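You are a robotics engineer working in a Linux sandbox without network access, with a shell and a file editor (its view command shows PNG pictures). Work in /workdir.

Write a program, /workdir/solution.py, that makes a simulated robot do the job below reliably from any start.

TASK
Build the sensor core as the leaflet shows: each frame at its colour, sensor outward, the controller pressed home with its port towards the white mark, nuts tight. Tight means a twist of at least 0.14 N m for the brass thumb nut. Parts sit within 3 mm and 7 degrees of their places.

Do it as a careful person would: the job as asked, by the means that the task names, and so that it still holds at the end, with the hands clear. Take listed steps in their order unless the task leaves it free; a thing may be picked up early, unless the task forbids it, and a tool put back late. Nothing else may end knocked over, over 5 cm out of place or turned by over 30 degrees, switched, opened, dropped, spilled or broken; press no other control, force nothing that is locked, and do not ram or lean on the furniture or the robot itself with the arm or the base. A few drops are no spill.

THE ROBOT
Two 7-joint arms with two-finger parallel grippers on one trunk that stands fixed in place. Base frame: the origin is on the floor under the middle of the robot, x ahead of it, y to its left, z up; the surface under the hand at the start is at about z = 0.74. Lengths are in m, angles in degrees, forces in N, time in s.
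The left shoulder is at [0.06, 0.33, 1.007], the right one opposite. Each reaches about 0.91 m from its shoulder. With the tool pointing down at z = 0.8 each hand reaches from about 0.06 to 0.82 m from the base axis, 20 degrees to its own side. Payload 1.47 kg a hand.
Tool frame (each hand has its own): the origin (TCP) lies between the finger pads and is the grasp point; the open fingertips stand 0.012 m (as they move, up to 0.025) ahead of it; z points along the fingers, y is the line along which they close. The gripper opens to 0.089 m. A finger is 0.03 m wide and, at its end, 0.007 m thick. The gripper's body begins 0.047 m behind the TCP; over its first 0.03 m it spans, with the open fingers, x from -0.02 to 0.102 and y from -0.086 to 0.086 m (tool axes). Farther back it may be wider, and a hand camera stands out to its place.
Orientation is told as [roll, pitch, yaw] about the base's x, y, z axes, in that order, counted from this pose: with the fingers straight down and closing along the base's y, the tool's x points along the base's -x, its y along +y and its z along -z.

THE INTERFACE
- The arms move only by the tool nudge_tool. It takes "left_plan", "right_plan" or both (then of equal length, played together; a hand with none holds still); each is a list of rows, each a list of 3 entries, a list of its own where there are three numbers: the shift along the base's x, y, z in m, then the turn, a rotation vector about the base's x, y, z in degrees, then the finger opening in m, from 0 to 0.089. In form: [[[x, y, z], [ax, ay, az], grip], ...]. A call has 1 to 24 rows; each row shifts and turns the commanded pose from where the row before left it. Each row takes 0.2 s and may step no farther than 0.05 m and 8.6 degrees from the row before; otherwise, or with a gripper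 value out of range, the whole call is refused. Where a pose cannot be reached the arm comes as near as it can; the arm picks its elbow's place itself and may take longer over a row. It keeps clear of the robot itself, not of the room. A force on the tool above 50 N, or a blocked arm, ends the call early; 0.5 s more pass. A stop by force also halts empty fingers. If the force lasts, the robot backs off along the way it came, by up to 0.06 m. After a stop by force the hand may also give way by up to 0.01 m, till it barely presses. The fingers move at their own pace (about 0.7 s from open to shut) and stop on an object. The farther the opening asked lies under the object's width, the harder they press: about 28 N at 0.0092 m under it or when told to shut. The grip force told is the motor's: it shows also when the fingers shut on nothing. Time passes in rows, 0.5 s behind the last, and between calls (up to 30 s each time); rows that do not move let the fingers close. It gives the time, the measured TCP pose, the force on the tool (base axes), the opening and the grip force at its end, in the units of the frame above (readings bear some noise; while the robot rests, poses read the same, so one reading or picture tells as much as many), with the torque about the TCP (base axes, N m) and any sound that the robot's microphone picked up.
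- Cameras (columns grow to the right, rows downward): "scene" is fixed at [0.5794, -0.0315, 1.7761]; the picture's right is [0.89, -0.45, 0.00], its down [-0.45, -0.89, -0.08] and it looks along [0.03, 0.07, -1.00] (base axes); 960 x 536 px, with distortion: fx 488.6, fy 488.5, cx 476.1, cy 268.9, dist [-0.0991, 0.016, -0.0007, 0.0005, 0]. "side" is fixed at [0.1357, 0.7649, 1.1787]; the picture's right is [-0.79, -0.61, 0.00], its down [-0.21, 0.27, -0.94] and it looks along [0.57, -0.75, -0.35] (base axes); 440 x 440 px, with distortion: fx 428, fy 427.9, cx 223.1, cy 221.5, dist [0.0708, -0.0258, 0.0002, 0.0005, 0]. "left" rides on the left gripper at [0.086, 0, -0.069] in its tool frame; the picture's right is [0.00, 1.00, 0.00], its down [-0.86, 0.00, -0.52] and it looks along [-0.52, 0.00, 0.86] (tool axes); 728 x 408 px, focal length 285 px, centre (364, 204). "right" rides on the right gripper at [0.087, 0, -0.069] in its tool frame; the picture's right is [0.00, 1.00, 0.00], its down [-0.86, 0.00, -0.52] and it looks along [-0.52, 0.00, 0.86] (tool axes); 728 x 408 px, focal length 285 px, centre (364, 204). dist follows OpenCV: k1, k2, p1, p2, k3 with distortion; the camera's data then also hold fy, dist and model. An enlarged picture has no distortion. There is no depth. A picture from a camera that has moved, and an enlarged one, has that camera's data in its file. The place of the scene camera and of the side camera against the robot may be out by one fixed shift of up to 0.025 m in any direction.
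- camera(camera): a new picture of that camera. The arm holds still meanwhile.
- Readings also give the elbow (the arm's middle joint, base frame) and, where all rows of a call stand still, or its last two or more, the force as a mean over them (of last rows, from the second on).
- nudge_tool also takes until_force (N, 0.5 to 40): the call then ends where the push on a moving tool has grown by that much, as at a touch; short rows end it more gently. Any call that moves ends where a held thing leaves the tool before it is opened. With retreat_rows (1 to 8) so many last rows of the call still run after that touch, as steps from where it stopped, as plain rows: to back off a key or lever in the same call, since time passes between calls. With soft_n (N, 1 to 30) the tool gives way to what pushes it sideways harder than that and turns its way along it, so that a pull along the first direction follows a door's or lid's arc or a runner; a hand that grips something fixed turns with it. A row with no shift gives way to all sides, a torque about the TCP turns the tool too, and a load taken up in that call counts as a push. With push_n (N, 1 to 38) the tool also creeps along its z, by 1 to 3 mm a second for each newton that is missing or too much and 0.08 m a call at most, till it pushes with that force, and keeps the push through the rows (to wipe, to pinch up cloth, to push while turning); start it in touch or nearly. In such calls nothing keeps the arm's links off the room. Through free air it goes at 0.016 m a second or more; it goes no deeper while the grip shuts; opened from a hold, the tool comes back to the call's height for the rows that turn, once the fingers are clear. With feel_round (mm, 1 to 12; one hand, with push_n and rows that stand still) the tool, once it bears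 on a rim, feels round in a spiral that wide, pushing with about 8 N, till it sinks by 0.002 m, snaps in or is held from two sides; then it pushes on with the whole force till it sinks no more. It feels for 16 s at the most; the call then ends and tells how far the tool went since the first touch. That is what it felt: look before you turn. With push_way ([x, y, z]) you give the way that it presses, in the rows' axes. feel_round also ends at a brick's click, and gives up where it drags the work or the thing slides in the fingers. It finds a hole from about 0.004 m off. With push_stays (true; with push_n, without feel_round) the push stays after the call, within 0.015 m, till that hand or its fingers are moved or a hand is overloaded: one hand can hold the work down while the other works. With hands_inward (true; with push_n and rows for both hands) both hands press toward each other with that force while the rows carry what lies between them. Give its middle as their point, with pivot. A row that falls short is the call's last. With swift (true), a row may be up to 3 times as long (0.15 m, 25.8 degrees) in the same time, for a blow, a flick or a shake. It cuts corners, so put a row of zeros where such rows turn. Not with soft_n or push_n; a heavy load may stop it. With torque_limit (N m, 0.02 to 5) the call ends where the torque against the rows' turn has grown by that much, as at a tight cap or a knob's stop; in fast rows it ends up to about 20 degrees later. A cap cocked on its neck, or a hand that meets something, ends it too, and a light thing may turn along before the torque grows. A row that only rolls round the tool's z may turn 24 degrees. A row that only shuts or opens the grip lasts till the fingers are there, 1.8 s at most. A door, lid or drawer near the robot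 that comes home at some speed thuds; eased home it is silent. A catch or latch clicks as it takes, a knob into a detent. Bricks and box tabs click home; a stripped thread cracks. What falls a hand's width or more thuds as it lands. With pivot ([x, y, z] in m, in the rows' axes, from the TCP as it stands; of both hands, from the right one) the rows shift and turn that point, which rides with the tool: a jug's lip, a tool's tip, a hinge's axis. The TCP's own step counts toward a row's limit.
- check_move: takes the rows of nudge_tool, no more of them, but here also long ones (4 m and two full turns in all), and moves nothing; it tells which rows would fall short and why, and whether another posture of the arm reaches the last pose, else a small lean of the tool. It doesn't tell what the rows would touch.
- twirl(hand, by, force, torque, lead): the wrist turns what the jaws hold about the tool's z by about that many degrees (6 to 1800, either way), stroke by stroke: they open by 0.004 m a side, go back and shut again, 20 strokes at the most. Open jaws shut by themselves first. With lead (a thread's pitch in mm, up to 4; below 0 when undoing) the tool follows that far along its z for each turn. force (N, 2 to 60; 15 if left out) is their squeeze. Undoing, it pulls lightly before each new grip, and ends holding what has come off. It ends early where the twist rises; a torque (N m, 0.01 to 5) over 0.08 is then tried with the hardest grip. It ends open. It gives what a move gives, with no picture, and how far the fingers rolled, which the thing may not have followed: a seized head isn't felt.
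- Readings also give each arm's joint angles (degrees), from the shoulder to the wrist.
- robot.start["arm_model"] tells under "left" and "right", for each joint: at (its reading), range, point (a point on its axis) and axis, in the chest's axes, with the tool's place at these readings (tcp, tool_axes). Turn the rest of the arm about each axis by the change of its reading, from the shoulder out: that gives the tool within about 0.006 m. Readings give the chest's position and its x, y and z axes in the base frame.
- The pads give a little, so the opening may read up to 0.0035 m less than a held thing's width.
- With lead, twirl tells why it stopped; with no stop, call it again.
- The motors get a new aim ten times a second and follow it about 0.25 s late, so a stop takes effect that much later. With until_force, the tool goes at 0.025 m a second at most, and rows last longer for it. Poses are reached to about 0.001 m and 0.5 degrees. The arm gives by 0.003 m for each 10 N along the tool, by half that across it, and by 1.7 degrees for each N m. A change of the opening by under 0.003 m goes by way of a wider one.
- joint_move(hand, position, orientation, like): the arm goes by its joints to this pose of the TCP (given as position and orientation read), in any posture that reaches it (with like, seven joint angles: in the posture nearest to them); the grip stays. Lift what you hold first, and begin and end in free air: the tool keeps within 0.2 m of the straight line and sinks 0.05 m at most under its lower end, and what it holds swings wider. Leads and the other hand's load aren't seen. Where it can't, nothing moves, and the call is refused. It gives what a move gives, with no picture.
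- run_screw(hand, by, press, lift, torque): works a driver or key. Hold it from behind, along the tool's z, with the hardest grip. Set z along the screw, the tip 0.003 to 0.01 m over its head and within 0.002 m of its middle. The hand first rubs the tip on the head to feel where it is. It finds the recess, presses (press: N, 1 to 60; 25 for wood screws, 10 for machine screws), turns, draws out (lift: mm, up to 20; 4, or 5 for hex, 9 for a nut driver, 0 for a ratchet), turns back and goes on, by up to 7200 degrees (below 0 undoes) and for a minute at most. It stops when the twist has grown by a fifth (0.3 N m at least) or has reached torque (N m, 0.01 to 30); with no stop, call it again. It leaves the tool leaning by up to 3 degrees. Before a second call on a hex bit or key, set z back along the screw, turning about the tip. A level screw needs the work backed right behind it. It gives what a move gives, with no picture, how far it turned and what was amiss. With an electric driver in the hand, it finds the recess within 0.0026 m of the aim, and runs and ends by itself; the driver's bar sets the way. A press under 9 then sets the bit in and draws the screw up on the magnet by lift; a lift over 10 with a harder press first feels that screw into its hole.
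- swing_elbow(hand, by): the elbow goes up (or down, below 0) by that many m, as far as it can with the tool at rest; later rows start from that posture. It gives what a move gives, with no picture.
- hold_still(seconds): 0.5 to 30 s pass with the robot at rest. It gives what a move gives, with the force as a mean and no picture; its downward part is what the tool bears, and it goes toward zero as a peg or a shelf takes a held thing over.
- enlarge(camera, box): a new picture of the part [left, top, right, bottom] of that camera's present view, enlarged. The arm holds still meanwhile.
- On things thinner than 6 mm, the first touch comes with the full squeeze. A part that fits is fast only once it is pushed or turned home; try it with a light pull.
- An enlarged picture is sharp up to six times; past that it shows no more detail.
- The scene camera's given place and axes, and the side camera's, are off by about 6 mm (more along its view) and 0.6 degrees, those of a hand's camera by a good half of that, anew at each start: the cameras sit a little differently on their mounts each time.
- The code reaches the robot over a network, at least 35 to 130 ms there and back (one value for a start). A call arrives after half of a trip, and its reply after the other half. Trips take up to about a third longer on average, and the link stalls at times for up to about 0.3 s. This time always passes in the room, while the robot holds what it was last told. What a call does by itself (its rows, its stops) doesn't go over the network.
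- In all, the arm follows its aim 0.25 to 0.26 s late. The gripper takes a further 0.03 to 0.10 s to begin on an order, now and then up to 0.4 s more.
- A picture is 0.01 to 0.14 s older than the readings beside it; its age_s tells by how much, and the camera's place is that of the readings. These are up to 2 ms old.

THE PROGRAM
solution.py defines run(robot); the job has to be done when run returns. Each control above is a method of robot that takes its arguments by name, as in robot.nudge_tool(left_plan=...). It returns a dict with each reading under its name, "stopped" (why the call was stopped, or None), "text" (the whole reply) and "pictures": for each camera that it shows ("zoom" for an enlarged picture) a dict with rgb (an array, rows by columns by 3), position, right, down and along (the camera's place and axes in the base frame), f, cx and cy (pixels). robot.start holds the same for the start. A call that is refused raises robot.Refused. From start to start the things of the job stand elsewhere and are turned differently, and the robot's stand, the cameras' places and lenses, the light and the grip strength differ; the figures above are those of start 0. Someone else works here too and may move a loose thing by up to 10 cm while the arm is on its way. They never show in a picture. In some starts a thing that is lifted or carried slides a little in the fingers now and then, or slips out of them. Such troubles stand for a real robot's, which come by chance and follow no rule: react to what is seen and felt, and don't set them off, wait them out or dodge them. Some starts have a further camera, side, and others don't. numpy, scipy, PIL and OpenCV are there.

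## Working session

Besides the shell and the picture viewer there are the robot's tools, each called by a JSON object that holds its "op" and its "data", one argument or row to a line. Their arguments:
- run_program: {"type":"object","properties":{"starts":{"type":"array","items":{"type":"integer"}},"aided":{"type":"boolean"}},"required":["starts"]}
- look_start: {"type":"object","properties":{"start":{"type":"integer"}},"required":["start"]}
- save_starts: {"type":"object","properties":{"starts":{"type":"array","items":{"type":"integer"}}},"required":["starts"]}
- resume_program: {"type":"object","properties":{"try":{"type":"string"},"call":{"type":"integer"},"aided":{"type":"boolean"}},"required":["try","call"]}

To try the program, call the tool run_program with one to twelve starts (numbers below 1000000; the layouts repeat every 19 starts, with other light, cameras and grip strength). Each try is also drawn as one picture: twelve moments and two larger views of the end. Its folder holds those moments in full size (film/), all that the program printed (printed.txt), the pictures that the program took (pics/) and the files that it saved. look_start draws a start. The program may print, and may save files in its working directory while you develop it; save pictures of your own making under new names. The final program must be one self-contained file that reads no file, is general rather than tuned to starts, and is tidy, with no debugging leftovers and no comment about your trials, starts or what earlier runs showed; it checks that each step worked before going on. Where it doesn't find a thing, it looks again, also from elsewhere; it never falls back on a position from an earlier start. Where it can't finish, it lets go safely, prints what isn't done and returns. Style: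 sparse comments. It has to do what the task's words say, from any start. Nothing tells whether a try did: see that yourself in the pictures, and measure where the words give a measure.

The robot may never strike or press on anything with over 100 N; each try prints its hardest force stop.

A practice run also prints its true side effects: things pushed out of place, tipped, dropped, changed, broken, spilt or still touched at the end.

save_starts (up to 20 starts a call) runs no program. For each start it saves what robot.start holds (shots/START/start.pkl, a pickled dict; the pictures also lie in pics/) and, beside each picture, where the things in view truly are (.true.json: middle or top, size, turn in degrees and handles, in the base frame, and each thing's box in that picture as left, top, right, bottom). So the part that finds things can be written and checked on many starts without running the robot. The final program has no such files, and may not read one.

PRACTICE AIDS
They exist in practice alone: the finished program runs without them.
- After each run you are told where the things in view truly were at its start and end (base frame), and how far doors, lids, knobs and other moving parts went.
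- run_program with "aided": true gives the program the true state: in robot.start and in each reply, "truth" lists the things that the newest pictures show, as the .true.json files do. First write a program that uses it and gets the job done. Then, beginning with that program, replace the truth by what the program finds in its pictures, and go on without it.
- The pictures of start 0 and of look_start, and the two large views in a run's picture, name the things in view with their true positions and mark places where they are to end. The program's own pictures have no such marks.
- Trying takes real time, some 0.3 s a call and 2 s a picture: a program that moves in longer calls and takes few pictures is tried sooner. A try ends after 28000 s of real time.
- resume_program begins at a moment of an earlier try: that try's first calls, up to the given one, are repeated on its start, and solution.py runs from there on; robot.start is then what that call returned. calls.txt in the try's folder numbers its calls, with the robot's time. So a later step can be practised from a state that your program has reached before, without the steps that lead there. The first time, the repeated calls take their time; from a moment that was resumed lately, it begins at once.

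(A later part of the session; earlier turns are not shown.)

```bash
cd /workdir && cat src/a_geom.py src/b_models.py
```

```text
"""Builds the sensor core: finds each part by its edges, picks it up and seats it."""
import math
import re
from dataclasses import dataclass
from functools import cached_property, lru_cache
from itertools import chain, compress, permutations, product, takewhile
from operator import itemgetter

import cv2
import numpy as np
from scipy.spatial.transform import Rotation

MM = 1e-3
TABLE = 0.74
EX, EY, EZ = np.eye(3)
DOWN = np.diag([-1.0, 1.0, -1.0])
FIRST = itemgetter(0)


class Trouble(Exception):
    """A move did not work; it is worth another try."""


class Lost(Exception):
    """The job cannot go on."""


# ---------------------------------------------------------------- geometry

def rot(vector):
    return cv2.Rodrigues(np.radians(np.asarray(vector, float)))[0]


def rotvec(R):
    return Rotation.from_matrix(R).as_rotvec(degrees=True)


def rz(angle):
    return rot(EZ * angle)


def pose(R=None, p=(0, 0, 0)):
    T = np.eye(4)
    if R is not None:
        T[:3, :3] = R
    T[:3, 3] = p
    return T


def at(x=0.0, y=0.0, z=0.0, yaw=0.0):
    """A pose from millimetres and a heading."""
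    return pose(rz(yaw), np.array([x, y, z]) * MM)


def inv(T):
    return pose(T[:3, :3].T, -T[:3, :3].T @ T[:3, 3])


def apply(T, points):
    return np.asarray(points) @ T[:3, :3].T + T[:3, 3]


def shifted(T, shift):
    return pose(T[:3, :3], T[:3, 3] + shift)


def lifted(T, height):
    return shifted(T, EZ * height)


def turned(T, vector, about):
    R = rot(vector)
    return pose(R @ T[:3, :3], about + R @ (T[:3, 3] - about))


def unit(v):
    return v / np.maximum(np.linalg.norm(v, axis=-1, keepdims=True), 1e-12)


def norm(v):
    return math.sqrt(np.vdot(v, v))


def wrap(angle, period=360.0):
    return (angle + period / 2) % period - period / 2


def heading(v):
    return math.degrees(math.atan2(v[1], v[0]))


def towards(angle):
    return rz(angle)[:, 0]


def between(a, b):
    return math.degrees(math.acos(max(-1, min(1, a @ b / (norm(a) * norm(b))))))


def rect(x0, x1, y0, y1, radius=0.0):
    if not radius:
        return np.array([[x0, y0], [x1, y0], [x1, y1], [x0, y1]], float)
    centres = rect(x0 + radius, x1 - radius, y0 + radius, y1 - radius)
    return np.array([c + radius * towards(180 + 90 * k + a)[:2]
                     for k, c in enumerate(centres) for a in (0, 30, 60, 90)])


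def circle(x, y, radius):
    n = int(np.clip(radius * 3, 12, 48))
    return np.array([(x, y) + radius / np.cos(np.pi / n) * towards(360 * k / n)[:2] for k in range(n)])


def quarters(points):
    return [np.asarray(points, float) @ rz(90 * k)[:2, :2].T for k in range(4)]


def sides(polygon):
    return zip(polygon, np.roll(polygon, -1, 0))


class Shape:
    """The edges that show in a picture and the convex solids that hide or block, built in mm."""

    def __init__(self, step=2.0):
        self.step, self.rows, self.solids, self.marks = step, [], [], []

    def edge(self, a, b, face, other=None, smooth=False):
        a, b = np.array(a, float), np.array(b, float)
        count = max(1, int(norm(b - a) / self.step + 0.37))
        for k in range(count):
            point = (a + (b - a) * (k + 0.5) / count) * MM
            self.rows.append([*point, *unit(b - a), *face, *(face if other is None else other), smooth])

    def paint(self, polygon, z, face=EZ, closed=True):
        for a, b in list(sides(polygon))[:None if closed else -1]:
            self.edge([*a, z], [*b, z], face)

    def mark(self, colour, spots, z):
        self.marks += [(colour, np.array([x, y, z + 0.4]) * MM) for x, y in spots]

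    def walls(self, polygon, z0, z1, rims="oo", hole=False, closed=True):
        """Edges of an anticlockwise outline drawn out from z0 to z1.

        The lower and the upper rim each count always (a), only as the outline (o) or never (-).
        """
        along = unit(np.roll(polygon, -1, 0) - polygon)
        out = np.c_[along[:, 1], -along[:, 0], np.zeros(len(polygon))] * (-1 if hole else 1)
        for k, (a, b) in enumerate(list(sides(polygon))[:None if closed else -1]):
            for kind, z, face in zip(rims, (z0, z1), (-EZ, EZ)):
                if kind != "-":
                    self.edge([*a, z], [*b, z], face, out[k], kind == "o")
            if not hole and z1 - z0 > 4:
                self.edge([*a, z0], [*a, z1], out[k - 1], out[k], True)

    def rolled(self, x, y, radius, z, up):
        """Outlines of the four rounded edges round a box's top or bottom."""
        for k, (reach, half) in enumerate(((x, y), (y, x)) * 2):
            R = rz(90 * k)
            for a in range(0, 91, 15):
                point, first, second = (rot(-EY * up * b)[:, 0] for b in (a, max(a - 7.5, 0), min(a + 7.5, 90)))
                middle = [reach, 0, z] + radius * point
                self.edge(R @ (middle - EY * half), R @ (middle + EY * half), R @ first, R @ second, True)

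    def solid(self, polygon, z0, z1):
        polygon = polygon[::max(1, len(polygon) // 12)]
        along = unit(np.roll(polygon, -1, 0) - polygon)
        out = np.c_[along[:, 1], -along[:, 0], np.zeros(len(polygon))]
        limits = np.r_[(out[:, :2] * polygon).sum(1), z1, -z0]
        corners = np.array([[*p, z] for p in polygon for z in (z0, z1)])
        self.solids.append((np.vstack([out, EZ, -EZ]), limits * MM, corners * MM))

    def prism(self, polygon, z0, z1, rims="oo"):
        self.walls(polygon, z0, z1, rims)
        self.solid(polygon, z0, z1)

    def include(self, other, T):
        """Takes in another shape's edges and solids at that pose."""
        R, rows = T[:3, :3], other.table
        self.rows += np.c_[apply(T, rows[:, :3]), rows[:, 3:12] @ np.kron(np.eye(3), R.T), rows[:, 12]].tolist()
        self.solids += [(normals @ R.T, limits + normals @ R.T @ T[:3, 3], apply(T, corners))
                        for normals, limits, corners in other.solids]

    @cached_property
    def table(self):
        return np.array(self.rows)

    @cached_property
    def corners(self):
        return np.vstack([s[2] for s in self.solids])

    @cached_property
    def middle(self):
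        return (self.corners.min(0) + self.corners.max(0)) / 2

    @cached_property
    def radius(self):
        return np.linalg.norm(self.corners - self.middle, axis=1).max()

    @cached_property
    def skin(self):
        """Points over the solids' surfaces."""
        points = []
        for _, _, corners in self.solids:
            low, high = corners[::2], corners[1::2]
            ring = np.vstack([np.linspace(a, b, int(norm(b - a) / 0.004) + 1, endpoint=False)
                              for a, b in sides(low)])
            height = high[0, 2] - low[0, 2]
            points += [ring + EZ * h for h in np.linspace(0, height, int(height / 0.005) + 2)]
            core = (ring[::2] + ring.mean(0)) / 2
            points += [core, core + EZ * height]
        return np.vstack(points)

    def hides(self, points, eye, margin):
        hidden = np.zeros(len(points), bool)
        if not (np.linalg.norm(np.cross(unit(points - eye), self.middle - eye), axis=1) < self.radius + margin).any():
            return hidden
        for normals, limits, _ in self.solids:
            room = limits + margin - points @ normals.T
            rate = (eye - points) @ normals.T
            t = room / np.where(np.abs(rate) < 1e-9, 1e-9, rate)
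            enter = np.where(rate <= -1e-9, t, 0).max(1)
            leave = np.where(rate > -1e-9, t, 1).min(1)
            hidden |= np.maximum(enter, 0) < leave
        return hidden

    def telling(self, eye):
        """Which colour marks count from there: not hidden, nor meant to lie beside the shape and in line with it."""
        points = np.array([point for _, point in self.marks])
        beside = np.array([" " in name and self.gap(point[None]) > 0.003 for name, point in self.marks])
        return ~self.hides(points, eye, 0) & ~(beside & self.hides(points, 2 * points - eye, 0.002))

    def gap(self, points):
        """About how far the nearest of the points is from the solids."""
        return min((points @ normals.T - limits).max(1).min() for normals, limits, _ in self.solids)

    def seen(self, T, eye, hiders=(), most=700):
        """Edge points in sight from the eye, with their directions, in the base frame."""
        rows = self.table
        local = apply(inv(T), eye)
        ray = unit(local - rows[:, :3])
        first, second = (ray * rows[:, 6:9]).sum(1) > 0.02, (ray * rows[:, 9:12]).sum(1) > 0.02
        keep = np.where(rows[:, 12] > 0, first ^ second, first | second)
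        rows = rows[keep & (np.abs((ray * rows[:, 3:6]).sum(1)) < 0.96)]
        if len(rows) > most:
            rows = rows[np.linspace(0, len(rows) - 1, most).astype(int)]
        rows = rows[~self.hides(rows[:, :3], local, -0.25 * MM)]
        points, along = apply(T, rows[:, :3]), rows[:, 3:6] @ T[:3, :3].T
        for shape, where in hiders:
            back = inv(where)
            free = ~shape.hides(apply(back, points), apply(back, eye), 0.3 * MM)
            points, along = points[free], along[free]
        return points, along


# ---------------------------------------------------------------- the parts, in mm

FLOOR, PLATE, ROD, ROD_TIP, SUPPORT, POST = 7.7, 8.5, 47.0, 106.0, 40.3, 84.0
SLOTS = (-66, -22, 22, 66)
SIDES = {"yellow": 0, "green": 90, "blue": 180, "red": 270}


def base_shape():
    s = Shape(2.5)
    s.solid(rect(-62, 62, -62, 62), 0, PLATE - 0.2)
    for strip in quarters([[59.9, 29.9], [51.3, 29.9], [51.3, -29.9], [59.9, -29.9]]):
        s.paint(strip, PLATE, closed=False)
    for colour, spots in zip(SIDES, quarters([[56.5, -22], [56.5, 0], [56.5, 22]])):
        s.mark(colour, spots, PLATE)
    for x, y in quarters([ROD, ROD]):
        s.prism(circle(x, y, 2.8), PLATE, 93, "--")
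        s.prism(circle(x, y, 3.0), 94, ROD_TIP - 2, "--")
    s.walls(rect(-32.2, 32.2, -33.7, -4.3), PLATE, PLATE + 3.3, hole=True)
    s.walls(np.array([[-35, -19], [-35, -36], [35, -36], [35, -19]]), PLATE, PLATE + 3.3, closed=False)
    s.walls(circle(0, 19.5, 18.25), PLATE, PLATE + 3.3, hole=True)
    s.walls(circle(0, 19.5, 20.3), PLATE, PLATE + 3.3)
    for x, y in ((38.5, 11), (-38.5, 0)):
        s.prism(rect(x - 3.4, x + 3.4, -17.9, 17.9), PLATE, SUPPORT, "-a")
        s.prism(circle(x, y, 1.9), SUPPORT, 46, "--")
    for bracket in quarters([[40.1, 60.4], [40.1, 56.6], [56.6, 56.6], [56.6, 40.1], [60.4, 40.1]]):
        s.walls(bracket, PLATE, PLATE + 3.9, closed=False)
    return s


def battery_shape():
    s = Shape()
    s.prism(rect(-31.2, 31.2, -13.7, 13.7, 3.2), 2.7, 13.6, "--")
    s.solid(rect(-28.5, 28.5, -11, 11), 0, 16.3)
    s.rolled(28.5, 11, 2.7, 13.6, 1)
    s.rolled(28.5, 11, 2.7, 2.7, -1)
    s.paint(rect(7.5, 26.6, -10.7, 10.7), 16.3)
    s.mark("orange", [*rect(-24, -12, -7, 7), *rect(-6, 2, -7, 7)], 16.3)
    s.mark("orange", [*rect(-20, 20, -12.6, 12.6), (-30, 0)], 15.5)
    s.mark("not orange", rect(12, 22, -6, 6), 16.3)
    s.mark("not orange", [*rect(-18, 18, -23, 23), (-41, 0), (41, 0)], 8)
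    s.mark("orange", [*rect(-22, 22, -6, 6), *rect(-10, 14, -4, 4)], -0.8)
    s.mark("orange", [*rect(-26, 26, -14, 14), *rect(-31.6, 31.6, -5, 5)], 8)
    for z in (-10, 26):
        s.mark("not orange", [(-15, 0), (15, 0)], z)
    return s


def motor_shape():
    s = Shape(1.5)
    s.prism(circle(0, 0, 17.4), 0, 18)
    s.solid(rect(-12.5, 12.5, -12.5, 12.5), 22.6, 24.2)
    for i in (-1, 1):
        s.prism(rect(*sorted((i * 7.3, i * 13.1)), -5.05, 5.05), 24.2, 27.6, "-a")
        s.paint(circle(0, i * 9.6, 3.2), 24.7)
        s.mark("not dark", [(i * 10.2, -2), (i * 10.2, 2)], 27.6)
        for j in (-1, 1):
            ear = [(i * 11.9, j * 11.5) + 4.7 * towards(heading((i, j)) + a)[:2] for a in range(-90, 91, 20)]
            s.paint(np.array(ear), 24.2, closed=False)
            s.solid(circle(i * 11.9, j * 11.5, 4.6), 22.6, 24.2)
    s.mark("dark", [*rect(-8, 8, -10, 10), *rect(-3, 3, -3, 3)], 24.2)
    s.mark("dark", quarters([15, 0]), 18)
    s.mark("not dark", quarters([26, 0]) + quarters([20, 20]), 12)
    s.mark("dark", quarters([10, 0]), -0.8)
    s.mark("dark", quarters([18.2, 0]) + quarters([12.9, 12.9]), 6)
    s.mark("not dark", [(-6, 0), (6, 0)], -10)
    return s


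def deck_shape():
    s = Shape()
    s.prism(rect(-43, 43, -22, 22, 2), 0, 1.6, "--")
    for outline in (rect(-43, 43, -22, 22, 2), circle(38.6, 11, 2.35), circle(-38.6, 0, 2.35)):
        s.paint(outline, 1.6)
        s.paint(outline, 0, -EZ)
    s.paint(np.array([[42.3, 5.6], [28.3, 5.6], [28.3, -20.4], [42.3, -20.4]]), 1.6, closed=False)
    s.prism(rect(-20, 20, 11, 14.5), 1.6, 10.1)
    s.prism(rect(-20, 20, -14.5, -11), 1.6, 10.1)
    s.mark("green", [*rect(-37, -28, -15, 15), (-33, 8), (-33, -8), (0, 0), (31, 17), (-12, 19), (12, -19)], 1.6)
    s.mark("green", [*rect(-33, 33, -14, 0), *rect(-12, 12, -13, 13)], -0.8)
    s.mark("not green", rect(32, 38, -15, 0), 1.6)
    s.mark("not green", [*rect(-25, 25, -30, 30), (-51, 0), (51, 0)], 1.6)
    return s


def controller_shape():
    s = Shape(1.5)
    s.prism(rect(-25.9, 25.9, -14.55, 14.55, 2), 8, 9.6)
    s.prism(rect(-18.5, -1.15, -7.85, 7.85), 9.6, 12.7, "-a")
    s.prism(rect(20.4, 26.4, -3.9, 3.9), 9.6, 12.2, "-a")
    for i in (-1, 1):
        s.solid(rect(-19, 19, i * 12.7 - 1.2, i * 12.7 + 1.2), 0, 8)
        for j in (-1, 1):
            s.paint(circle(i * 23.2, j * 11.85, 1.4), 9.6)
            s.paint(circle(i * 23.2, j * 11.85, 1.4), 8, -EZ)
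    s.mark("dark", [*rect(3, 10, -8, 8), *rect(-22.5, 15, -5, 5), (6, 0), (12, 0)], 9.6)
    s.mark("dark", [*rect(-14, -6, -4, 4), *rect(6, 20, -4, 4)], 7.2)
    s.mark("not dark", rect(-14, -6, -4, 4), 12.7)
    s.mark("not dark", [*rect(-15, 15, -23, 23), (-34, 0), (34, 0)], 5)
    return s


def post_shape():
    s = Shape(1.2)
    s.solid(rect(-8.9, 8.9, -8.9, 8.9), 0, POST)
    for z, face in ((POST, EZ), (0, -EZ)):
        s.paint(circle(0, 0, 3.3), z, face)
        for notch in quarters([[8.9, -1.5], [4.9, -1.5], [4.9, 1.5], [8.9, 1.5]]):
            s.paint(notch, z, face, closed=False)
        for k, i in product(range(4), (-1, 1)):
            R = rz(90 * k)
            s.edge(R @ [8.9, i * 1.8, z], R @ [8.9, i * 8.1, z], face, R @ EX)
    s.step = 3.5
    s.walls(rect(-8.9, 8.9, -8.9, 8.9, 0.8), 0, POST, "--")
    for z in (8, 30, 54, 76):
        s.mark("dark", quarters([9.4, 0]), z)
    s.mark("not dark", quarters([21, 0]), -2)
    s.mark("not dark", quarters([21, 0]), POST + 2)
    return s


def frame_shape(colour):
    """Lies in the xy plane, its top towards y and its sensor towards z."""
    s = Shape(2.5)
    s.walls(np.vstack(quarters([[41.5, -26.5], [41.5, 26.5]])), -1, 1, "aa")
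    corner = [[41.5, 26.5], [26.5, 41.5], [25.5, 33.2], [33.2, 25.5]]
    for block in [*quarters(rect(33.2, 41.5, -26.5, 26.5)), *quarters(corner), rect(-14.9, 14.9, -11.9, 11.9)]:
        s.solid(block, -1, 1)
    for z, face in ((1, EZ), (-1, -EZ)):
        for line in ([[33.2, -22], [33.2, 22]], [[19.65, 16], [27.65, 24]], [[16, 19.65], [24, 27.65]]):
            for copy in quarters(line):
                s.paint(copy, z, face, closed=False)
        for i in (-1, 1):
            s.edge([i * 14.9, -10, z], [i * 14.9, 10, z], face)
            s.edge([-9, i * 11.9, z], [9, i * 11.9, z], face)
        s.mark(colour, np.vstack(quarters([[37.3, -18], [37.3, 18]])), z * 1.4 - 0.4)
    s.mark(colour, rect(-7, 7, -4, 4), -1.8)
    s.mark("not " + colour, rect(-7, 7, -4, 4), 2.7)
    s.step = 1.5
    s.prism(rect(-12.7, 12.7, -8.7, 8.7, 2.5), 1, 2.7, "-a")
    return s


def top_shape():
    s = Shape(2.5)
    for line in ([[51.5, -34], [51.5, 34]], [[42.7, -32], [42.7, 32]], [[56.9, 39], [56.9, 54.9]],
                 [[54.9, 56.9], [39, 56.9]], [[22.7, 19], [37.7, 34]], [[19, 22.7], [34, 37.7]]):
        for copy in quarters(line):
            s.paint(copy, 3, closed=False)
    for x, y in quarters([ROD, ROD]):
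        s.paint(circle(x, y, 3.55), 3)
    for block in quarters(rect(42.7, 51.5, -37, 37)) + quarters(rect(37, 56.9, 37, 56.9)):
        s.solid(block, 0, 3)
    s.prism(circle(0, 0, 21.8), 3, 5.8)
    s.prism(circle(0, 0, 11), 5.8, 29.1, "-o")
    s.mark("dark", quarters([17, 0]) + quarters([12, 12]), 5.8)
    s.mark("dark", quarters([5, 5]), 29.1)
    s.mark("not dark", quarters([33, 0]) + quarters([24, 24]), 3)
    return s


def nut_shape():
    s = Shape(1.5)
    s.prism(circle(0, 0, 11), 3.3, 12.2)
    s.prism(circle(0, 0, 7), 0, 2.7, "a-")
    s.paint(circle(0, 0, 3.65), 12.8)
    s.paint(circle(0, 0, 3.65), 0, -EZ)
    s.mark("brass", quarters([8, 0]) + quarters([5, 5]), 12.8)
    s.mark("brass", quarters([9, 0]) + quarters([6.5, 6.5]), 2.4)
    s.mark("not brass", quarters([18, 0]) + quarters([13, 13]), 7)
    return s


def collar_shape():
    """The ring that shows only on a nut that lies upside down."""
    s = Shape(1)
    s.paint(circle(0, 0, 7), 0, -EZ)
    s.solids = nut_shape().solids
    return s


def stand_shape():
    s = Shape(4)
    s.prism(rect(-52, 52, -96, 96), 0, 8, "oa")
    for y in (-72, -24, 24, 72):
        s.prism(circle(-24, y, 2.4), 8, 14, "--")
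        s.mark("dark", [(24, y)], 30)
        s.mark("dark", [(24, y)], 80)
    s.mark("beige", [(x, y) for x in (-45, -2, 45) for y in (-89, -48, 0, 48, 89)], 8)
    s.mark("not beige", [*rect(-64, 64, -60, 60), *rect(-30, 30, -108, 108)], 4)
    return s


def rack_shape():
    s = Shape(4)
    s.prism(rect(-50, 50, -88, 88), 0, 22, "aa")
    s.mark("beige", [(x, y) for x in (-43, 43) for y in (-82, -44, 0, 44, 82)], 22)
    s.mark("not beige", [*rect(-66, 66, -60, 60), *rect(-30, 30, -105, 105)], 10)
    for y in SLOTS:
        s.paint(rect(-42.3, 42.3, y - 1.3, y + 1.3), 22)
        s.mark("vivid", [(-15, y - 1), (15, y - 1)], 83)
    return s


@lru_cache
def hand_shape(gap):
    """The gripper in its tool frame, open by a whole number of millimetres."""
    s, inner, tip = Shape(), gap / 2, fingertip(gap * MM) / MM
    for i in (-1, 1):
        for half, thick, back, front in ((15, 6.5, 10, 0), (15, 12.5, 41, 10), (9, 21, 65, 36)):
            s.solid(rect(-half, half, *sorted((i * inner, i * (inner + thick)))), tip - back, tip - front)
    s.solid(rect(-8, 8, -54 - 0.4 * gap, 54 + 0.4 * gap), -77, -37)
    s.solid(rect(-21, 21, -46, 46), -77, -47)
    s.solid(rect(-40, 40, -50, 50, 20), -200, -77)
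    s.solid(rect(20, 106, -16, 16), -115, -66)
    return s


def fingertip(gap):
    """How far the fingertips stand ahead of the TCP."""
    return np.interp(gap / MM, (30, 45, 60, 75, 89), (25, 23.5, 21, 17, 12)) * MM
```

```bash
cd /workdir && cat src/c_vision.py; cat dbg.py
```

```text
# ---------------------------------------------------------------- seeing

# hue, its spread, and the depths of colour at which it begins to count and counts in full
HUES = {"red": (28, 22, 0.2, 0.45), "orange": (49, 18, 0.12, 0.3), "yellow": (75, 18, 0.22, 0.45),
        "brass": (81, 23, 0.16, 0.33), "beige": (69, 40, 0.035, 0.075), "green": (160, 47, 0.12, 0.3),
        "blue": (-113, 45, 0.1, 0.3)}


def sample(image, u):
    u = np.ascontiguousarray(u - 0.5, np.float32)
    return cv2.remap(image, u.reshape(-1, u.shape[-2], 2), None, cv2.INTER_LINEAR,
                     borderMode=cv2.BORDER_REPLICATE).reshape(*u.shape[:-1], -1)


def tones(rgb):
    """Lightness and two colour opponents on a log scale, so that shade leaves the colours be."""
    r, g, b = np.moveaxis(np.log(rgb.astype(np.float32) + 16), -1, 0)
    return np.stack([(r + g + b) / 3, r - g, (r + g) / 2 - b], -1)


def ramp(x, low, high):
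    return np.clip((x - low) / (high - low), 0, 1)


def likeness(colour, tone, grey):
    """From 0 to 1: how well the tones go by that name, where the table has that grey."""
    light, a, b = np.moveaxis(tone - grey, -1, 0)
    depth = np.hypot(a, b)
    if colour == "dark":
        return ramp(-light, 0.5, 0.95) * ramp(-depth, -0.8, -0.55)
    if colour == "vivid":
        return ramp(depth, 0.14, 0.3)
    hue, width, low, high = HUES[colour]
    like = ramp(depth, low, high) * np.exp(-(wrap(np.degrees(np.arctan2(b, a)) - hue) / width) ** 4)
    if colour == "beige":
        return like * ramp(-depth, -0.4, -0.25)
    if colour == "brass":
        glare = ramp(tone[..., 0] + tone[..., 2] / 3, 5.5, 5.56) * ramp(light, 0.05, 0.15)
        return np.maximum(like, 0.85 * glare)
    return like


def slopes(image, blur):
    image = cv2.GaussianBlur(image, (0, 0), blur)
    return [cv2.Sobel(image, cv2.CV_32F, *order, scale=1 / 8) for order in ((1, 0), (0, 1))]


class View:
    """A picture with its camera's pose; hiders are the shapes known to stand in the way."""

    def __init__(self, picture, camera, hiders=()):
        self.rgb, self.f = picture["rgb"], picture["f"]
        self.centre = np.array([picture["cx"], picture["cy"]])
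        self.size = np.array(self.rgb.shape[1::-1])
        self.camera, self.hiders, self.levels = camera, list(hiders), {}

    @property
    def eye(self):
        return self.camera[:3, 3]

    @cached_property
    def tones(self):
        return tones(self.rgb)

    @cached_property
    def slopes(self):
        return slopes(self.tones, 0.9)

    def project(self, points):
        local = (points - self.eye) @ self.camera[:3, :3]
        return self.centre + self.f * local[..., :2] / np.maximum(local[..., 2:], 1e-3)

    def inside(self, u, border=4):
        return ((u > border) & (u < self.size - border)).all(-1)

    @cached_property
    def grey(self):
        line = np.linspace(0, 1, 40)
        u = self.project(np.array([[0.3 + 0.5 * a, b - 0.5, TABLE] for a in line for b in line]))
        if self.inside(u).sum() < 200:
            u = np.array(list(product(line, line))) * self.size
        tone = sample(self.tones, u[self.inside(u)][None])[0]
        return np.median(tone[tone[:, 0] >= np.percentile(tone[:, 0], 25)], 0)

    def colours(self, shape, T, hiders=()):
        """For each of the shape's colour marks in sight: whether it should show, and how well it does."""
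        points = apply(T, np.array([p for _, p in shape.marks]))
        u = self.project(points)
        seen = self.inside(u) & shape.telling(apply(inv(T), self.eye))
        for other, where in [*self.hiders, *hiders]:
            seen &= ~other.hides(apply(inv(where), points), apply(inv(where), self.eye), 0)
        tone = sample(self.tones, u[None] + np.array([[-0.7, -0.7], [0.7, 0.7]])[:, None]).mean(0)
        return [(" " not in name, likeness(name.split()[-1], t, self.grey))
                for (name, _), t, ok in zip(shape.marks, tone, seen) if ok]

    def outline(self, shape, T, hiders=(), most=700):
        """Visible edge points, their pixels and normals, and the pixels' motion per metre."""
        points, along = shape.seen(T, self.eye, [*self.hiders, *hiders], most)
        u = self.project(points)
        keep = self.inside(u)
        points, along, u = points[keep], along[keep], u[keep]
        motion = np.stack([self.project(points + e * 1e-5) - u for e in np.eye(3)], -1) * 1e5
        tangent = unit(np.einsum("nij,nj->ni", motion, along))
        return points, u, np.c_[-tangent[:, 1], tangent[:, 0]], motion

    def match(self, shape, T, reach, hiders=()):
        """For each edge point: its place, its normal, the offset to the picture's edge and a weight."""
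        points, u, normal, motion = self.outline(shape, T, hiders)
        if len(points) < 3:
            return np.zeros((0, 3)), np.zeros((0, 3)), np.zeros(0), np.zeros(0)
        pull = np.einsum("ni,nij->nj", normal, motion)
        scale = np.linalg.norm(pull, axis=1)
        span = max(reach * np.median(scale), 1.5)
        steps = np.arange(-np.ceil(span) - 1, np.ceil(span) + 1.1, 0.5)
        tangent = np.c_[normal[:, 1], -normal[:, 0]]
        spots = (u[:, None, None] + steps[:, None] * normal[:, None, None]
                 + np.array([-1.5, 0, 1.5])[:, None, None] * tangent[:, None, None])
        across = sum(sample(g, spots).mean(1) * normal[:, k, None, None] for k, g in enumerate(self.slopes))
        aside = sum(sample(g, spots[:, 1]) * tangent[:, k, None, None] for k, g in enumerate(self.slopes))
        strength = np.linalg.norm(across, axis=-1)
        left, here, right = strength[:, :-2], strength[:, 1:-1], strength[:, 2:]
        peak = (here >= left) & (here > right) & (here > 1.7 * np.linalg.norm(aside, axis=-1)[:, 1:-1])
        merit = peak * np.sqrt(here) * np.exp(-(steps[1:-1] / span) ** 2)
        pick = np.arange(len(u)), merit.argmax(1)
        bend = np.minimum(left[pick] - 2 * here[pick] + right[pick], -1e-9)
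        offset = steps[1:-1][pick[1]] + 0.25 * np.clip((left[pick] - right[pick]) / bend, -1, 1)
        weight = peak[pick] * here[pick] ** 2 / (here[pick] ** 2 + 0.025 ** 2)
        return points, pull / scale[:, None], offset / scale, weight

    def grain(self, shrink):
        """Edge directions as doubled angles, in a picture made smaller."""
        shrink = 1.25 ** max(0, round(np.log(shrink) / np.log(1.25)))
        if shrink not in self.levels:
            small = cv2.resize(self.tones, None, fx=1 / shrink, fy=1 / shrink, interpolation=cv2.INTER_AREA)
            gx, gy = slopes(small, 0.7)
            xx, xy, yy = (gx * gx).sum(-1), (gx * gy).sum(-1), (gy * gy).sum(-1)
            field = np.stack([xx - yy, 2 * xy], -1) / (xx + yy + 0.04 ** 2)[..., None]
            self.levels[shrink] = cv2.GaussianBlur(field, (0, 0), 0.6)
        return self.levels[shrink], shrink


def sweep(shape, poses, views, shifts, step, hiders=(), keep=4):
    """The best few of all the poses under all the shifts, with their scores."""
    scores = np.zeros((len(poses), len(shifts)))
    for k, T in enumerate(poses):
        count = 0
        for view in views:
            points, u, normal, motion = view.outline(shape, T, hiders, 220)
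            if len(points) < 3:
                continue
            field, shrink = view.grain(0.8 * step * view.f / norm(apply(T, shape.middle) - view.eye))
            spots = (u + (shifts @ motion.reshape(-1, 3).T).reshape(len(shifts), -1, 2)) / shrink
            doubled = np.c_[normal[:, 0] ** 2 - normal[:, 1] ** 2, 2 * normal[:, 0] * normal[:, 1]]
            scores[k] += sample(field, spots).reshape(len(shifts), -1) @ doubled.ravel()
            count += len(points)
        scores[k] /= count + 10
    found = []
    for index in np.argsort(-scores, axis=None)[:60 * keep]:
        k, j = divmod(index, len(shifts))
        T = shifted(poses[k], shifts[j])
        if all(np.abs(apply(T, shape.corners) - apply(other, shape.corners)).max() > 3 * step for _, other in found):
            found.append((scores[k, j], T))
            if len(found) == keep:
                break
    return found


def tint(shape, T, views, hiders=()):
    """Near 1 where the colours are as they should be, near 0 where they are not."""
    marks = np.array([m for view in views for m in view.colours(shape, T, hiders)], float).reshape(-1, 2)
    wanted, like = marks.T
    return (wanted @ like) / (wanted.sum() + 0.3) - ((1 - wanted) @ like) / ((1 - wanted).sum() + 1)


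def spots(shape, rest, headings, view, centre, span, keep, step=0.003):
    """The poses within span of the centre at which the picture's colours suit the shape best."""
    border = int((shape.radius + 0.03) / step)
    nx, ny = (np.asarray(span) / step * np.ones(2)).astype(int)
    x, y = np.meshgrid(*(c + np.arange(-n - border, n + border + 1) * step for c, n in zip(centre, (nx, ny))),
                       indexing="ij")
    blurred = cv2.GaussianBlur(view.tones, (0, 0), 0.3 * step * view.f / (view.eye[2] - TABLE))

    @lru_cache
    def plan_view(colour, level):
        u = view.project(np.stack([x, y, np.full_like(x, TABLE + level * step)], -1))
        return (likeness(colour, sample(blurred, u), view.grey) * view.inside(u)).astype(np.float32)

    marks = [(name, apply(rest, p)) for name, p in compress(shape.marks, shape.telling(rest[2, :3] * 10))]
    wanted = np.array([" " not in name for name, _ in marks])
    weights = np.where(wanted, 1 / wanted.sum(), -1 / max(1, (~wanted).sum()))
    scores = np.zeros((len(headings), 2 * nx + 1, 2 * ny + 1), np.float32)
    for score, angle in zip(scores, headings):
        R = rz(angle)
        for (name, point), weight in zip(marks, weights):
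            i, j, level = np.round(R @ point / step).astype(int) + (border, border, 0)
            score += weight * plan_view(name.split()[-1], level)[i:i + 2 * nx + 1, j:j + 2 * ny + 1]
    best, found = scores.max(0), []
    while len(found) < keep and best.max() > 0.15:
        i, j = np.unravel_index(best.argmax(), best.shape)
        place = x[i + border, j + border], y[i + border, j + border], TABLE
        found.append((best[i, j], pose(rz(headings[scores[:, i, j].argmax()]), place) @ rest))
        best[max(0, i - 5):i + 6, max(0, j - 5):j + 6] = 0
    return found


def stitched(pictures, camera):
    """One view out of several enlargements from the same place."""
    f = np.median([p["f"] for p in pictures])
    boxes = [(np.array([[0, 0], p["rgb"].shape[1::-1]]) - (p["cx"], p["cy"])) * f / p["f"] for p in pictures]
    low = np.min(boxes, (0, 1))
    size = tuple((np.max(boxes, (0, 1)) - low).astype(int))
    whole = np.zeros((*size[::-1], 3), np.uint8) + np.median(pictures[0]["rgb"], (0, 1)).astype(np.uint8)
    for p, box in sorted(zip(pictures, boxes), key=lambda pair: pair[0]["f"]):
        scale = f / p["f"]
        warp = np.c_[np.eye(2) * scale, box[0] - low + (scale - 1) / 2]
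        cv2.warpAffine(p["rgb"], warp, size, whole, borderMode=cv2.BORDER_TRANSPARENT)
    return View({"rgb": whole, "f": f, "cx": -low[0], "cy": -low[1]}, camera)


def grid(span, step, first=EX, second=EY):
    line = np.arange(-round(span / step), round(span / step) + 1) * step
    return np.array([a * first + b * second for a in line for b in line if np.hypot(a, b) <= span * 1.1])


def robust_solve(J, offset, weight, reach, stiffness, drift):
    """One weighted least-squares step, held back by a prior from which the estimate is `drift` away."""
    x = np.zeros(J.shape[1])
    for _ in range(5):
        w = weight / (1 + ((offset - J @ x) / max(0.35 * reach, 0.12 * MM)) ** 2) / (0.5 * MM) ** 2
        x = np.linalg.solve((J.T * w) @ J + np.diag(stiffness), (J.T * w) @ offset - stiffness * drift)
    return x


def twist_rows(points, normals, about, axes):
    return np.c_[normals @ axes, np.radians(np.cross(points - about, normals)) @ axes]


def twisted(T, x, about, axes):
    return shifted(turned(T, axes @ x[3:], about), axes @ x[:3])


def agreement(shape, T, views, hiders=()):
    """The share of the shape's visible edges that the pictures show where they should be."""
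    hits = count = 0
    for view in views:
        _, _, offset, weight = view.match(shape, T, 0.5 * MM, hiders)
        pixel = norm(apply(T, shape.middle) - view.eye) / view.f
        hits += (weight * np.exp(-(offset / max(0.4 * MM, 1.3 * pixel)) ** 2)).sum()
        count += len(weight)
    return hits / (count + 5)


def fit(shape, T, views, play, axes=np.eye(3), about=None, hiders=(), reaches=(1.6, 1.0, 0.6, 0.4)):
    """Pulls a pose onto the pictures' edges; play is its spread in mm and degrees along the axes."""
    about = apply(T, shape.middle) if about is None else about
    stiffness = 1 / (np.array(play, float) * [MM, MM, MM, 1, 1, 1]) ** 2
    x, now = np.zeros(6), T
    for reach in np.array(reaches) * MM:
        points, normals, offset, weight = map(np.concatenate, zip(*(v.match(shape, now, reach, hiders) for v in views)))
        J = twist_rows(points, normals, about + axes @ x[:3], axes)
        x = x + robust_solve(J, offset, weight, reach, stiffness, x)
        now = twisted(T, x, about, axes)
    return agreement(shape, now, views, hiders), now


def sighting(shape, T, view):
    """Matches for a level thing that one picture shows up to 25 mm from where it was expected."""
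    middle = apply(T, shape.middle)
    poses = [turned(T, EZ * angle, middle) for angle in (-3, 0, 3)]
    found = sweep(shape, poses, [view], grid(0.025, 0.002), 0.002, keep=3)
    _, there = max((fit(shape, P, [view], (5, 5, 5, 1, 1, 5)) for _, P in found), key=FIRST)
    points = np.repeat(apply(T, shape.corners), 2, 0)
    normals = unit(np.cross(points - view.eye, np.tile(view.camera[:3, :2].T, (len(shape.corners), 1))))
    offset = ((apply(there @ inv(T), points) - points) * normals).sum(1)
    return points, normals, offset, np.ones(len(offset))


def calibrate(shape, T, views):
    """Finds the hand camera's offset on its mount from several views of one level thing."""
    stiffness = 1 / np.array([0.02, 0.02, 2e-5, 0.003, 0.003, 10, 0.005, 0.005, 0.005, 0.6, 0.6, 0.6]) ** 2
    given, about = [v.camera for v in views], apply(T, shape.middle)
    x, now = np.zeros(12), T
    for reach in np.array([6, 2.5, 1.5, 1.0, 0.6, 0.4, 0.4]) * MM:
        rows = []
        for view in views:
            points, normals, offset, weight = sighting(shape, T, view) if now is T else view.match(shape, now, reach)
            rows.append(np.c_[twist_rows(points, normals, about, np.eye(3)),
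                              -twist_rows(points, normals, view.eye, view.camera[:3, :3]), offset, weight])
        rows = np.vstack(rows)
        x = x + robust_solve(rows[:, :12], rows[:, 12], rows[:, 13], reach, stiffness, x)
        now, mount = twisted(T, x[:6], about, np.eye(3)), pose(rot(x[9:]), x[6:9])
        for view, camera in zip(views, given):
            view.camera = camera @ mount
    return mount, now

# ---- debugging
import pickle, time, os
_D = {"b": None, "n": 0, "t0": time.time()}
def _f(w):
    if isinstance(w, Thing): return f"<{w.kind.name} {_f(w.T)} s{w.score:.2f}>"
    if isinstance(w, np.ndarray) and w.shape == (4, 4):
        t = np.degrees(np.arccos(np.clip(w[2, 2], -1, 1)))
        return f"({w[0,3]*1e3:.1f},{w[1,3]*1e3:.1f},{w[2,3]*1e3:.1f}|{heading(w[:3,0]):.1f}" + (f" t{t:.1f})" if t > .05 else ")")
    if isinstance(w, np.ndarray): return "[" + " ".join(f"{v:.1f}" if abs(v) > 1 else f"{v:.2f}" for v in w.ravel()) + "]"
    if isinstance(w, (list, tuple)): return "[" + " ".join(map(_f, w)) + "]"
    if isinstance(w, Pinch): return f"w{w.width}"
    if isinstance(w, float): return f"{w:.3g}"
    return str(w)
def note(*words):
    b = _D["b"]
    with open("log.txt", "a") as f:
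        f.write((f"{b.arms[0].readings['time']:.0f} #{_D['calls']} " + (f"[real {time.time() - _D['t0']:.0f} cpu {time.process_time():.0f}] " if str(words[0]).startswith("====") else "") if b else "") + " ".join(map(_f, words)) + "\n")
def keep(tag, **data):
    _D["n"] += 1
    pickle.dump(data, open(f"k{_D['n']:03d}_{tag}.pkl", "wb"))
def snap(tag, views, things, others=()):
    _D["n"] += 1
    ims = []
    for v in views:
        im = (255 * (v.rgb[..., ::-1] / 255.) ** .75).astype(np.uint8)
        for group, col in ((others, (0, 255, 255)), (things, (255, 0, 255))):
            for t in group:
                hid = [o.body for o in _D["b"].things if o.kind is not t.kind or norm(o.middle - t.middle) > .025]
                for p in v.outline(*t.body, hid, 250)[1]: cv2.circle(im, tuple(((p - .5) * 16).astype(int)), 12, col, -1, cv2.LINE_AA, 4)
        ims.append(im)
    cv2.imwrite(f"k{_D['n']:03d}_{tag}.jpg", np.hstack(ims) if len(ims) < 3 else np.vstack([np.hstack(ims[:3]), np.hstack(ims[3:])]), [1, 88])
    data = dict(views=[dict(jpg=cv2.imencode(".jpg", v.rgb, [1, 96, 7, 0x111111])[1], f=v.f, cx=v.centre[0], cy=v.centre[1], camera=v.camera,
                            hiders=[(s.solids, T) for s, T in v.hiders]) for v in views],
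                things=[(t.kind.name, t.T) for t in things], world=[(t.kind.name, t.T, t.seated, t.measured) for t in _D["b"].things])
    data["truth"] = _D.get("truth")
    pickle.dump(data, open(f"k{_D['n']:03d}_{tag}.pkl", "wb"))
    note(f"  snap k{_D['n']:03d}_{tag}")
class _Count:
    def __init__(s, r): s._r = r
    def __getattr__(s, k):
        a = getattr(s._r, k)
        if k in ("start", "Refused"): return a
        def g(**kw):
            _D["calls"] += 1
            if time.time() - _D["t0"] > _D.get("limit", 6300):
                _D["limit"] = 1e9
                raise Lost("out of real time")
            r = a(**kw)
            if r.get("truth"): _D["truth"] = r["truth"]
            for line in r.get("text", "").split("\n"):
                if any(w in line for w in ("sound", "heard", "click", "thud", "microphone", "crack", "slid", "left the")): note("SOUND", line, [k for k in r if not k.startswith(("left", "right"))])
            if "right_elbow" in r:
                with open("poses.txt", "a") as f:
                    f.write(repr((_D["calls"], k, {n: r[n] for n in r if n.startswith(("left_", "right_")) or n in ("time", "stopped")}, kw)) + "\n")
            return r
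        return g
def begin(b):
    _D["b"], _D["calls"] = b, 0
    b.robot = _Count(b.robot)
    for a in b.arms: a.robot = b.robot
def only(b, steps): return steps
_run = run
def run(robot):
    try:
        _run(robot)
    except Exception as e:
        import traceback
        note("CRASH", traceback.format_exc()); print("CRASH", repr(e))
```

```bash
cd /workdir && cat s4.py; cat fake.py; cat mc.py
```

```text
def experiment(b, arm, step):
    _D["k"] = k = _D.get("k", -1) + 1
    nut, arm.load = arm.load, None
    nut.T = b.home(step)
    place = arm.T[:3, 3].copy()
    final = (nut.T @ inv(arm.held))[2, 3] + 0.001
    mid = heading(place - arm.shoulder) + arm.side * 180
    def rolls(by, rate):
        n = int(abs(by) / rate + 0.999)
        return [[[0, 0, 0], (arm.aim[:3, 2] * by / n).tolist(), arm.grip]] * n if n else []
    def ready(yaw, dz=0):
        arm.fingers(0.032)
        by = wrap(split(arm.T)[1] - mid) - (yaw - mid)
        arm.play(rolls(by, 23.5))
        arm.settle(tool(place + EZ * dz * MM, yaw))
    def shut():
        arm.fingers(0)
        return arm.force
    total = 0
    if k % 2 == 0:
        for n in range(20):
            ready(mid + 75)
            f0, p0, j0 = shut(), arm.T[:3, 3], arm.read("joint angles")
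            gap = arm.gap
            why = arm.play(rolls(150, 23.5 if k == 0 else 15), torque_limit=0.09)
            done = mid + 75 - (mid + wrap(split(arm.T)[1] - mid))
            total += done
            note("EXP stroke", n, round(total), "gap", gap * 1e3, "f0", f0, "f1", arm.force, "p0", (p0 - place) * 1e3, "p1", (arm.T[:3, 3] - place) * 1e3, "tq", arm.read("torque")[2], "j", j0, arm.read("joint angles"), why)
            place[:2] += 0.3 * ((p0 + 0.1 * MM * f0 + arm.T[:3, 3] + 0.1 * MM * arm.force) / 2 - place)[:2]
            place[2] = max(final, place[2] - done / 360 * MM)
            if why:
                break
    else:
        for n in range(3):
            why = arm.call("twirl", hand=arm.name, by=900, force=15, lead=1, torque=0.06)["stopped"] or ""
            total += arm.readings.get("fingers rolled") or 0
            note("EXP twirl", arm.T, arm.readings.get("fingers rolled"), why, arm.read("joint angles"))
            arm.aim = arm.T
            if why:
                break
            arm.fingers(0.034); arm.settle(tool((*place[:2], final), split(arm.T)[1]))
        place[2] = final
        b.withdraw(arm, 0.034)
        b.travel(arm, tool(place + EZ * 0.02, mid + 30))
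        arm.settle(tool(place + EZ * 0.015, mid + 30))
        arm.move(tool(place, mid + 30), step=0.004, until_force=8)
    note("EXP down", round(total), (place[2] - final) * 1e3)
    place[2] = final
    def side(v, rate=3, dz=0):
        ready(mid + 30, dz)
        f0 = shut()
        why = arm.play(rolls(60, rate), torque_limit=v)
        note("EXP side", v, rate, dz, "grip", arm.read("grip_force"), "turned", wrap(split(arm.T)[1] - mid - 30), "f", f0, arm.force, "tq", arm.read("torque")[2], (arm.T[:3, 3] - place) * 1e3, bool(why))
        return why
    for v in (0.13, 0.15, 0.17, 0.19, 0.21, 0.24):
        if not side(v):
            break
    side(v, 8); side(v, 1.5); side(v, 3, -2); side(v, 3, 2)
    arm.fingers(0.032)
    arm.move(lifted(arm.aim, 0.014))
    tips = apply(nut.T, EZ * 12.8 * MM)[2] + fingertip(0)
    gap = (0.0, 0.008, 0.004, 0.012)[k]
    arm.fingers(gap)
    for v in (0.12, 0.15, 0.18, 0.21, 0.25, 0.3):
        T = tool((*place[:2], tips + 0.003), mid + 30)
        arm.move(T); arm.settle(T)
        arm.play([[[0, 0, -0.001], [0, 0, 0], gap]] * 8, until_force=5)
        arm.play([[[0, 0, -0.001], [0, 0, 0], gap]] * 9)
        f0 = arm.force
        why = arm.play(rolls(60, 3), torque_limit=v)
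        note("EXP top", v, gap, "turned", wrap(split(arm.T)[1] - mid - 30), "f", f0, arm.force, "tq", arm.read("torque")[2], (arm.T[:3, 3] - place) * 1e3, arm.gap * 1e3, (why or "")[:30])
        arm.play([[[0, 0, 0.004], [0, 0, 0], gap]] * 4)
        arm.aim = arm.T
        if not why:
            break
    b.withdraw(arm, 0.034)

def only(b, steps):
    _D["limit"] = 3000
    b.tighten = lambda arm, step, runs: experiment(b, arm, step)
    return [steps[i] for i in (4, 5, 6, 7, 12, 13, 14, 15, 16)]
import sys,dev
from dev import *
from dev import _f
G=dev.__dict__
LOG=[]
G['note']=lambda *w: LOG.append(' '.join(map(_f,w)))
G['keep']=lambda *a,**k: None
K={k.name:k for k in [BASE,BATTERY,MOTOR,DECK,CONTROLLER,POSTS,TOP,NUT,STAND,RACK,*FRAMES.values()]}
class Fake:
    class Refused(Exception): pass
    def __init__(s,n):
        s.start=pickle.load(open(f'shots/{n}/start.pkl','rb'));s.t=0;s.calls=0;s.minroom=1;s.j7=0;s.sag=0;s.swings=0;s.near=9
    def put(s,a,T,q):
        r=a.readings;r[a.name+'_position']=T[:3,3];r[a.name+'_orientation']=Rotation.from_matrix(T[:3,:3]@DOWN).as_euler('xyz',degrees=True);r[a.name+'_joint angles']=q
        r[a.name+'_ft_force']=[0,0,0]
    def check(s,a,q):
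        if a.side<0 and s.swings>6: s.minroom=min(s.minroom,a.elbow_room(q))
        s.j7=max(s.j7,abs(q[6]))
    def joint_move(s,hand,position,orientation,like):
        a=s.b.arms[hand=='right'];q0=a.read('joint angles');q=np.array(like);s.calls+=1;s.swings+=1
        T=pose(Rotation.from_euler('xyz',orientation,degrees=True).as_matrix()@DOWN,position)
        s.t+=.8+max(np.abs(q-q0).max()/50,norm(T[:3,3]-a.T[:3,3])/.25)
        o=s.b.other(a)
        for x in np.linspace(q0,q,12):
            s.check(a,x);P=a.linkage.forward(x)[0];s.sag=max(s.sag,s.b.above_all(a,P)[2,3]-P[2,3])
            s.near=min(s.near,np.linalg.norm(footprint(P)[:,None]-footprint(o.T),axis=-1).min())
        s.put(a,T,q);return dict(stopped=None)
    def nudge_tool(s,left_plan=None,right_plan=None,until_force=None):
        a=s.b.arms[left_plan is None];T=a.aim;q=a.read('joint angles');s.calls+=1;s.t+=.6
        for sh,tu,g in left_plan or right_plan:
            T=pose(rot(tu)@T[:3,:3],T[:3,3]+sh);s.t+=max(.2,norm(sh)/.025 if until_force else 0)
            for _ in range(3):
                P,pts,ax=a.linkage.forward(q);e=np.r_[T[:3,3]-P[:3,3],np.radians(rotvec(T[:3,:3]@P[:3,:3].T))]
                J=np.c_[np.cross(ax,P[:3,3]-pts),ax].T;q=q+np.degrees(J.T@np.linalg.solve(J@J.T+1e-5*np.eye(6),e))
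            s.check(a,q)
        a.readings[a.name+'_finger_gap']=g if g>0 else s.width
        s.put(a,T,q);return dict(stopped=None)
    def twirl(s,**k): s.t+=160;return dict(stopped='torque asked for')
Arm.view=lambda s,p=None,*h:(setattr(s.robot,'t',s.robot.t+.7),View(s.lens,np.eye(4)))[1]
G['fit']=lambda shape,T,*a,**k:(.9,T)
G['refined']=lambda kind,T,*a,**k:Thing(kind,T,.8)
G['search']=lambda *a,**k:[]
G['sweep']=lambda shape,poses,*a,**k:[(1,poses[len(poses)//2])]
G['tint']=lambda *a,**k:.8
G['agreement']=lambda *a,**k:.8
G['calibrate']=lambda shape,T,v:(np.eye(4),T)
G['judged']=lambda kind,T,*a,**k:Thing(kind,T,.8)
G['resolved']=lambda g,*a:(1,g)
G['oriented']=lambda t,*a:t
G['faced']=lambda k,T,*a:T
G['judged']=lambda kind,T,*a,**k:Thing(kind,T,.8,edges=.8)
class B(Builder):
    def survey(s):
        for a in s.arms: s.park(a)
        s.things=[Thing(K[n],T,.8,True) for n,T in s.world];s.core=s.loose(BASE)[0];s.core.seated=True
    def sort_frames(s):
        m=np.mean([t.middle for t in s.things if t.kind in FRAMES.values()],0)
        for w in ((45,60),(110,90,300)): s.look(s.nearest(m),m,w,.34,36)
    def pick(s,thing,grasp):
        s.robot.width=grasp.pinch.width*MM;super().pick(thing,grasp)
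        T=grasp.arm.T;s.picks.append(f"{thing.kind.name[:3]}:{grasp.arm.name[0]}"+(f"{grasp.cost:.0f}" if grasp.cost else ''))
    def lower(s,arm,goal):
        t=arm.load;super().lower(arm,goal);s.picks[-1]+='*'
        rest=min(t.kind.stable,key=lambda r:t.kind.tipped(t.T,r));up=t.T[:3,:3]@rest[2,:3];s.picks[-1]+=f"({lean_of(goal):.0f},{t.kind.tipped(t.T,rest):.0f})"
        if t.kind is NUT and abs(rest[2,2])<.1: up=unit(EZ-t.T[:3,2]*t.T[2,2])
        t.T=turned(t.T,unit(np.cross(up,EZ))*between(up,EZ),t.middle);t.T=lifted(t.T,TABLE-t.corners[:,2].min())
    def insert(s,arm,step,seat):
        arm.move(s.home(step,seat)@inv(arm.held),step=.005);s.robot.t+=12
        if step.kind is NUT: return s.tighten(arm,step,[(1800,15)])
        s.release(arm)
    def press(s,arm,home): s.robot.t+=20
def simulate(n,world=None,steps=None):
    r=Fake(n);b=B(r);r.b=b;b.world=world or W[n];b.picks=[];LOG.clear();t0=time.time()
    try:
        b.prepare()
        for st in steps or STEPS:
            if st.kind is NUT and not b.loose(NUT): break
            b.persist(b.attempt,st,tries=5)
        b.finish()
    except Lost as e: print('LOST',e,st.kind.name if 'st' in dir() else '')
    print(n,f"t={r.t:.0f} calls={r.calls} swings={r.swings} room={r.minroom*1e3:.0f} j7={r.j7:.0f} sag={r.sag*1e3:.0f} near={r.near:.2f} cpu={time.time()-t0:.0f}",' '.join(b.picks),flush=True)
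    return b
W=pickle.load(open('worlds.pkl','rb'))
for n in (1,6,8,9,14,15): W[n]=W[n][:-1]
if __name__=='__main__':
    for n in map(int,sys.argv[1:]): simulate(n)
"""python3 mc.py KIND N: random drops through the planner"""
import fake, copy, io, contextlib, multiprocessing as mp
from fake import *
from fake import _f
IDX=dict(battery=0,motor=1,deck=2,controller=3,post=5,blue=8,red=10,top=12,nut=14)
def job(a):
    name,seed=a;rng=np.random.default_rng(seed);n=seed%19
    r=Fake(n);b=B(r);r.b=b;b.world=W[n];b.picks=[];LOG.clear()
    b.survey();b.align_scene(b.core.T)
    site=b.core_site()
    if site is not None: b.core.T=site
    i=IDX[name];step=STEPS[i]
    for st in STEPS[:i]:
        t=b.loose(st.kind)[0];t.T=b.core.T@st.seat;t.seated=True
    th=b.loose(step.kind)[0];m=th.middle;kind=th.kind
    rests={POSTS:[kind.rests[-1]],NUT:[kind.rests[0],kind.rests[2%len(kind.rests)],kind.rests[-1]]}.get(kind) or ([kind.rests[1],kind.rests[-1]] if 'frame' in kind.name and kind is not TOP else kind.rests[kind is DECK:])
    k=rng.integers(len(rests));rest=rests[k]
    while True:
        p=m+(b.core.middle-m)*rng.uniform(0,.9)+rng.normal(0,.04,3);th.T=pose(rz(rng.uniform(0,360)),(p[0],p[1],TABLE))@rest
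        if b.clearance(apply(th.T,kind.shape.skin),th)>0 and not b.on_core(th) and min(kind.shape.gap(apply(inv(th.T)@o.T,o.kind.shape.skin)) for o in b.things if o is not th)>0: break
    th.score=.99;T0=th.T;t0=time.time();out=io.StringIO()
    try:
        with contextlib.redirect_stdout(out): b.persist(b.attempt,step,tries=5)
        res='ok'
    except Lost as e: res='LOST'
    tr=set(out.getvalue().splitlines())
    return f"{res} {name} {seed} rest{k} {_f(T0)} cpu{time.time()-t0:.0f} room{r.minroom*1e3:.0f} j7 {r.j7:.0f} sag{r.sag*1e3:.0f} "+' '.join(b.picks)+(f" {[t[14:] for t in tr]}" if tr else '')
if __name__=='__main__':
    seeds=range(int(sys.argv[2])) if ',' not in sys.argv[2] else [int(s) for s in sys.argv[2].split(',') if s]
    with mp.Pool(2) as p:
        for r in p.imap(job,[(k,s) for k in sys.argv[1].split(',') for s in seeds]): print(r,flush=True)
```

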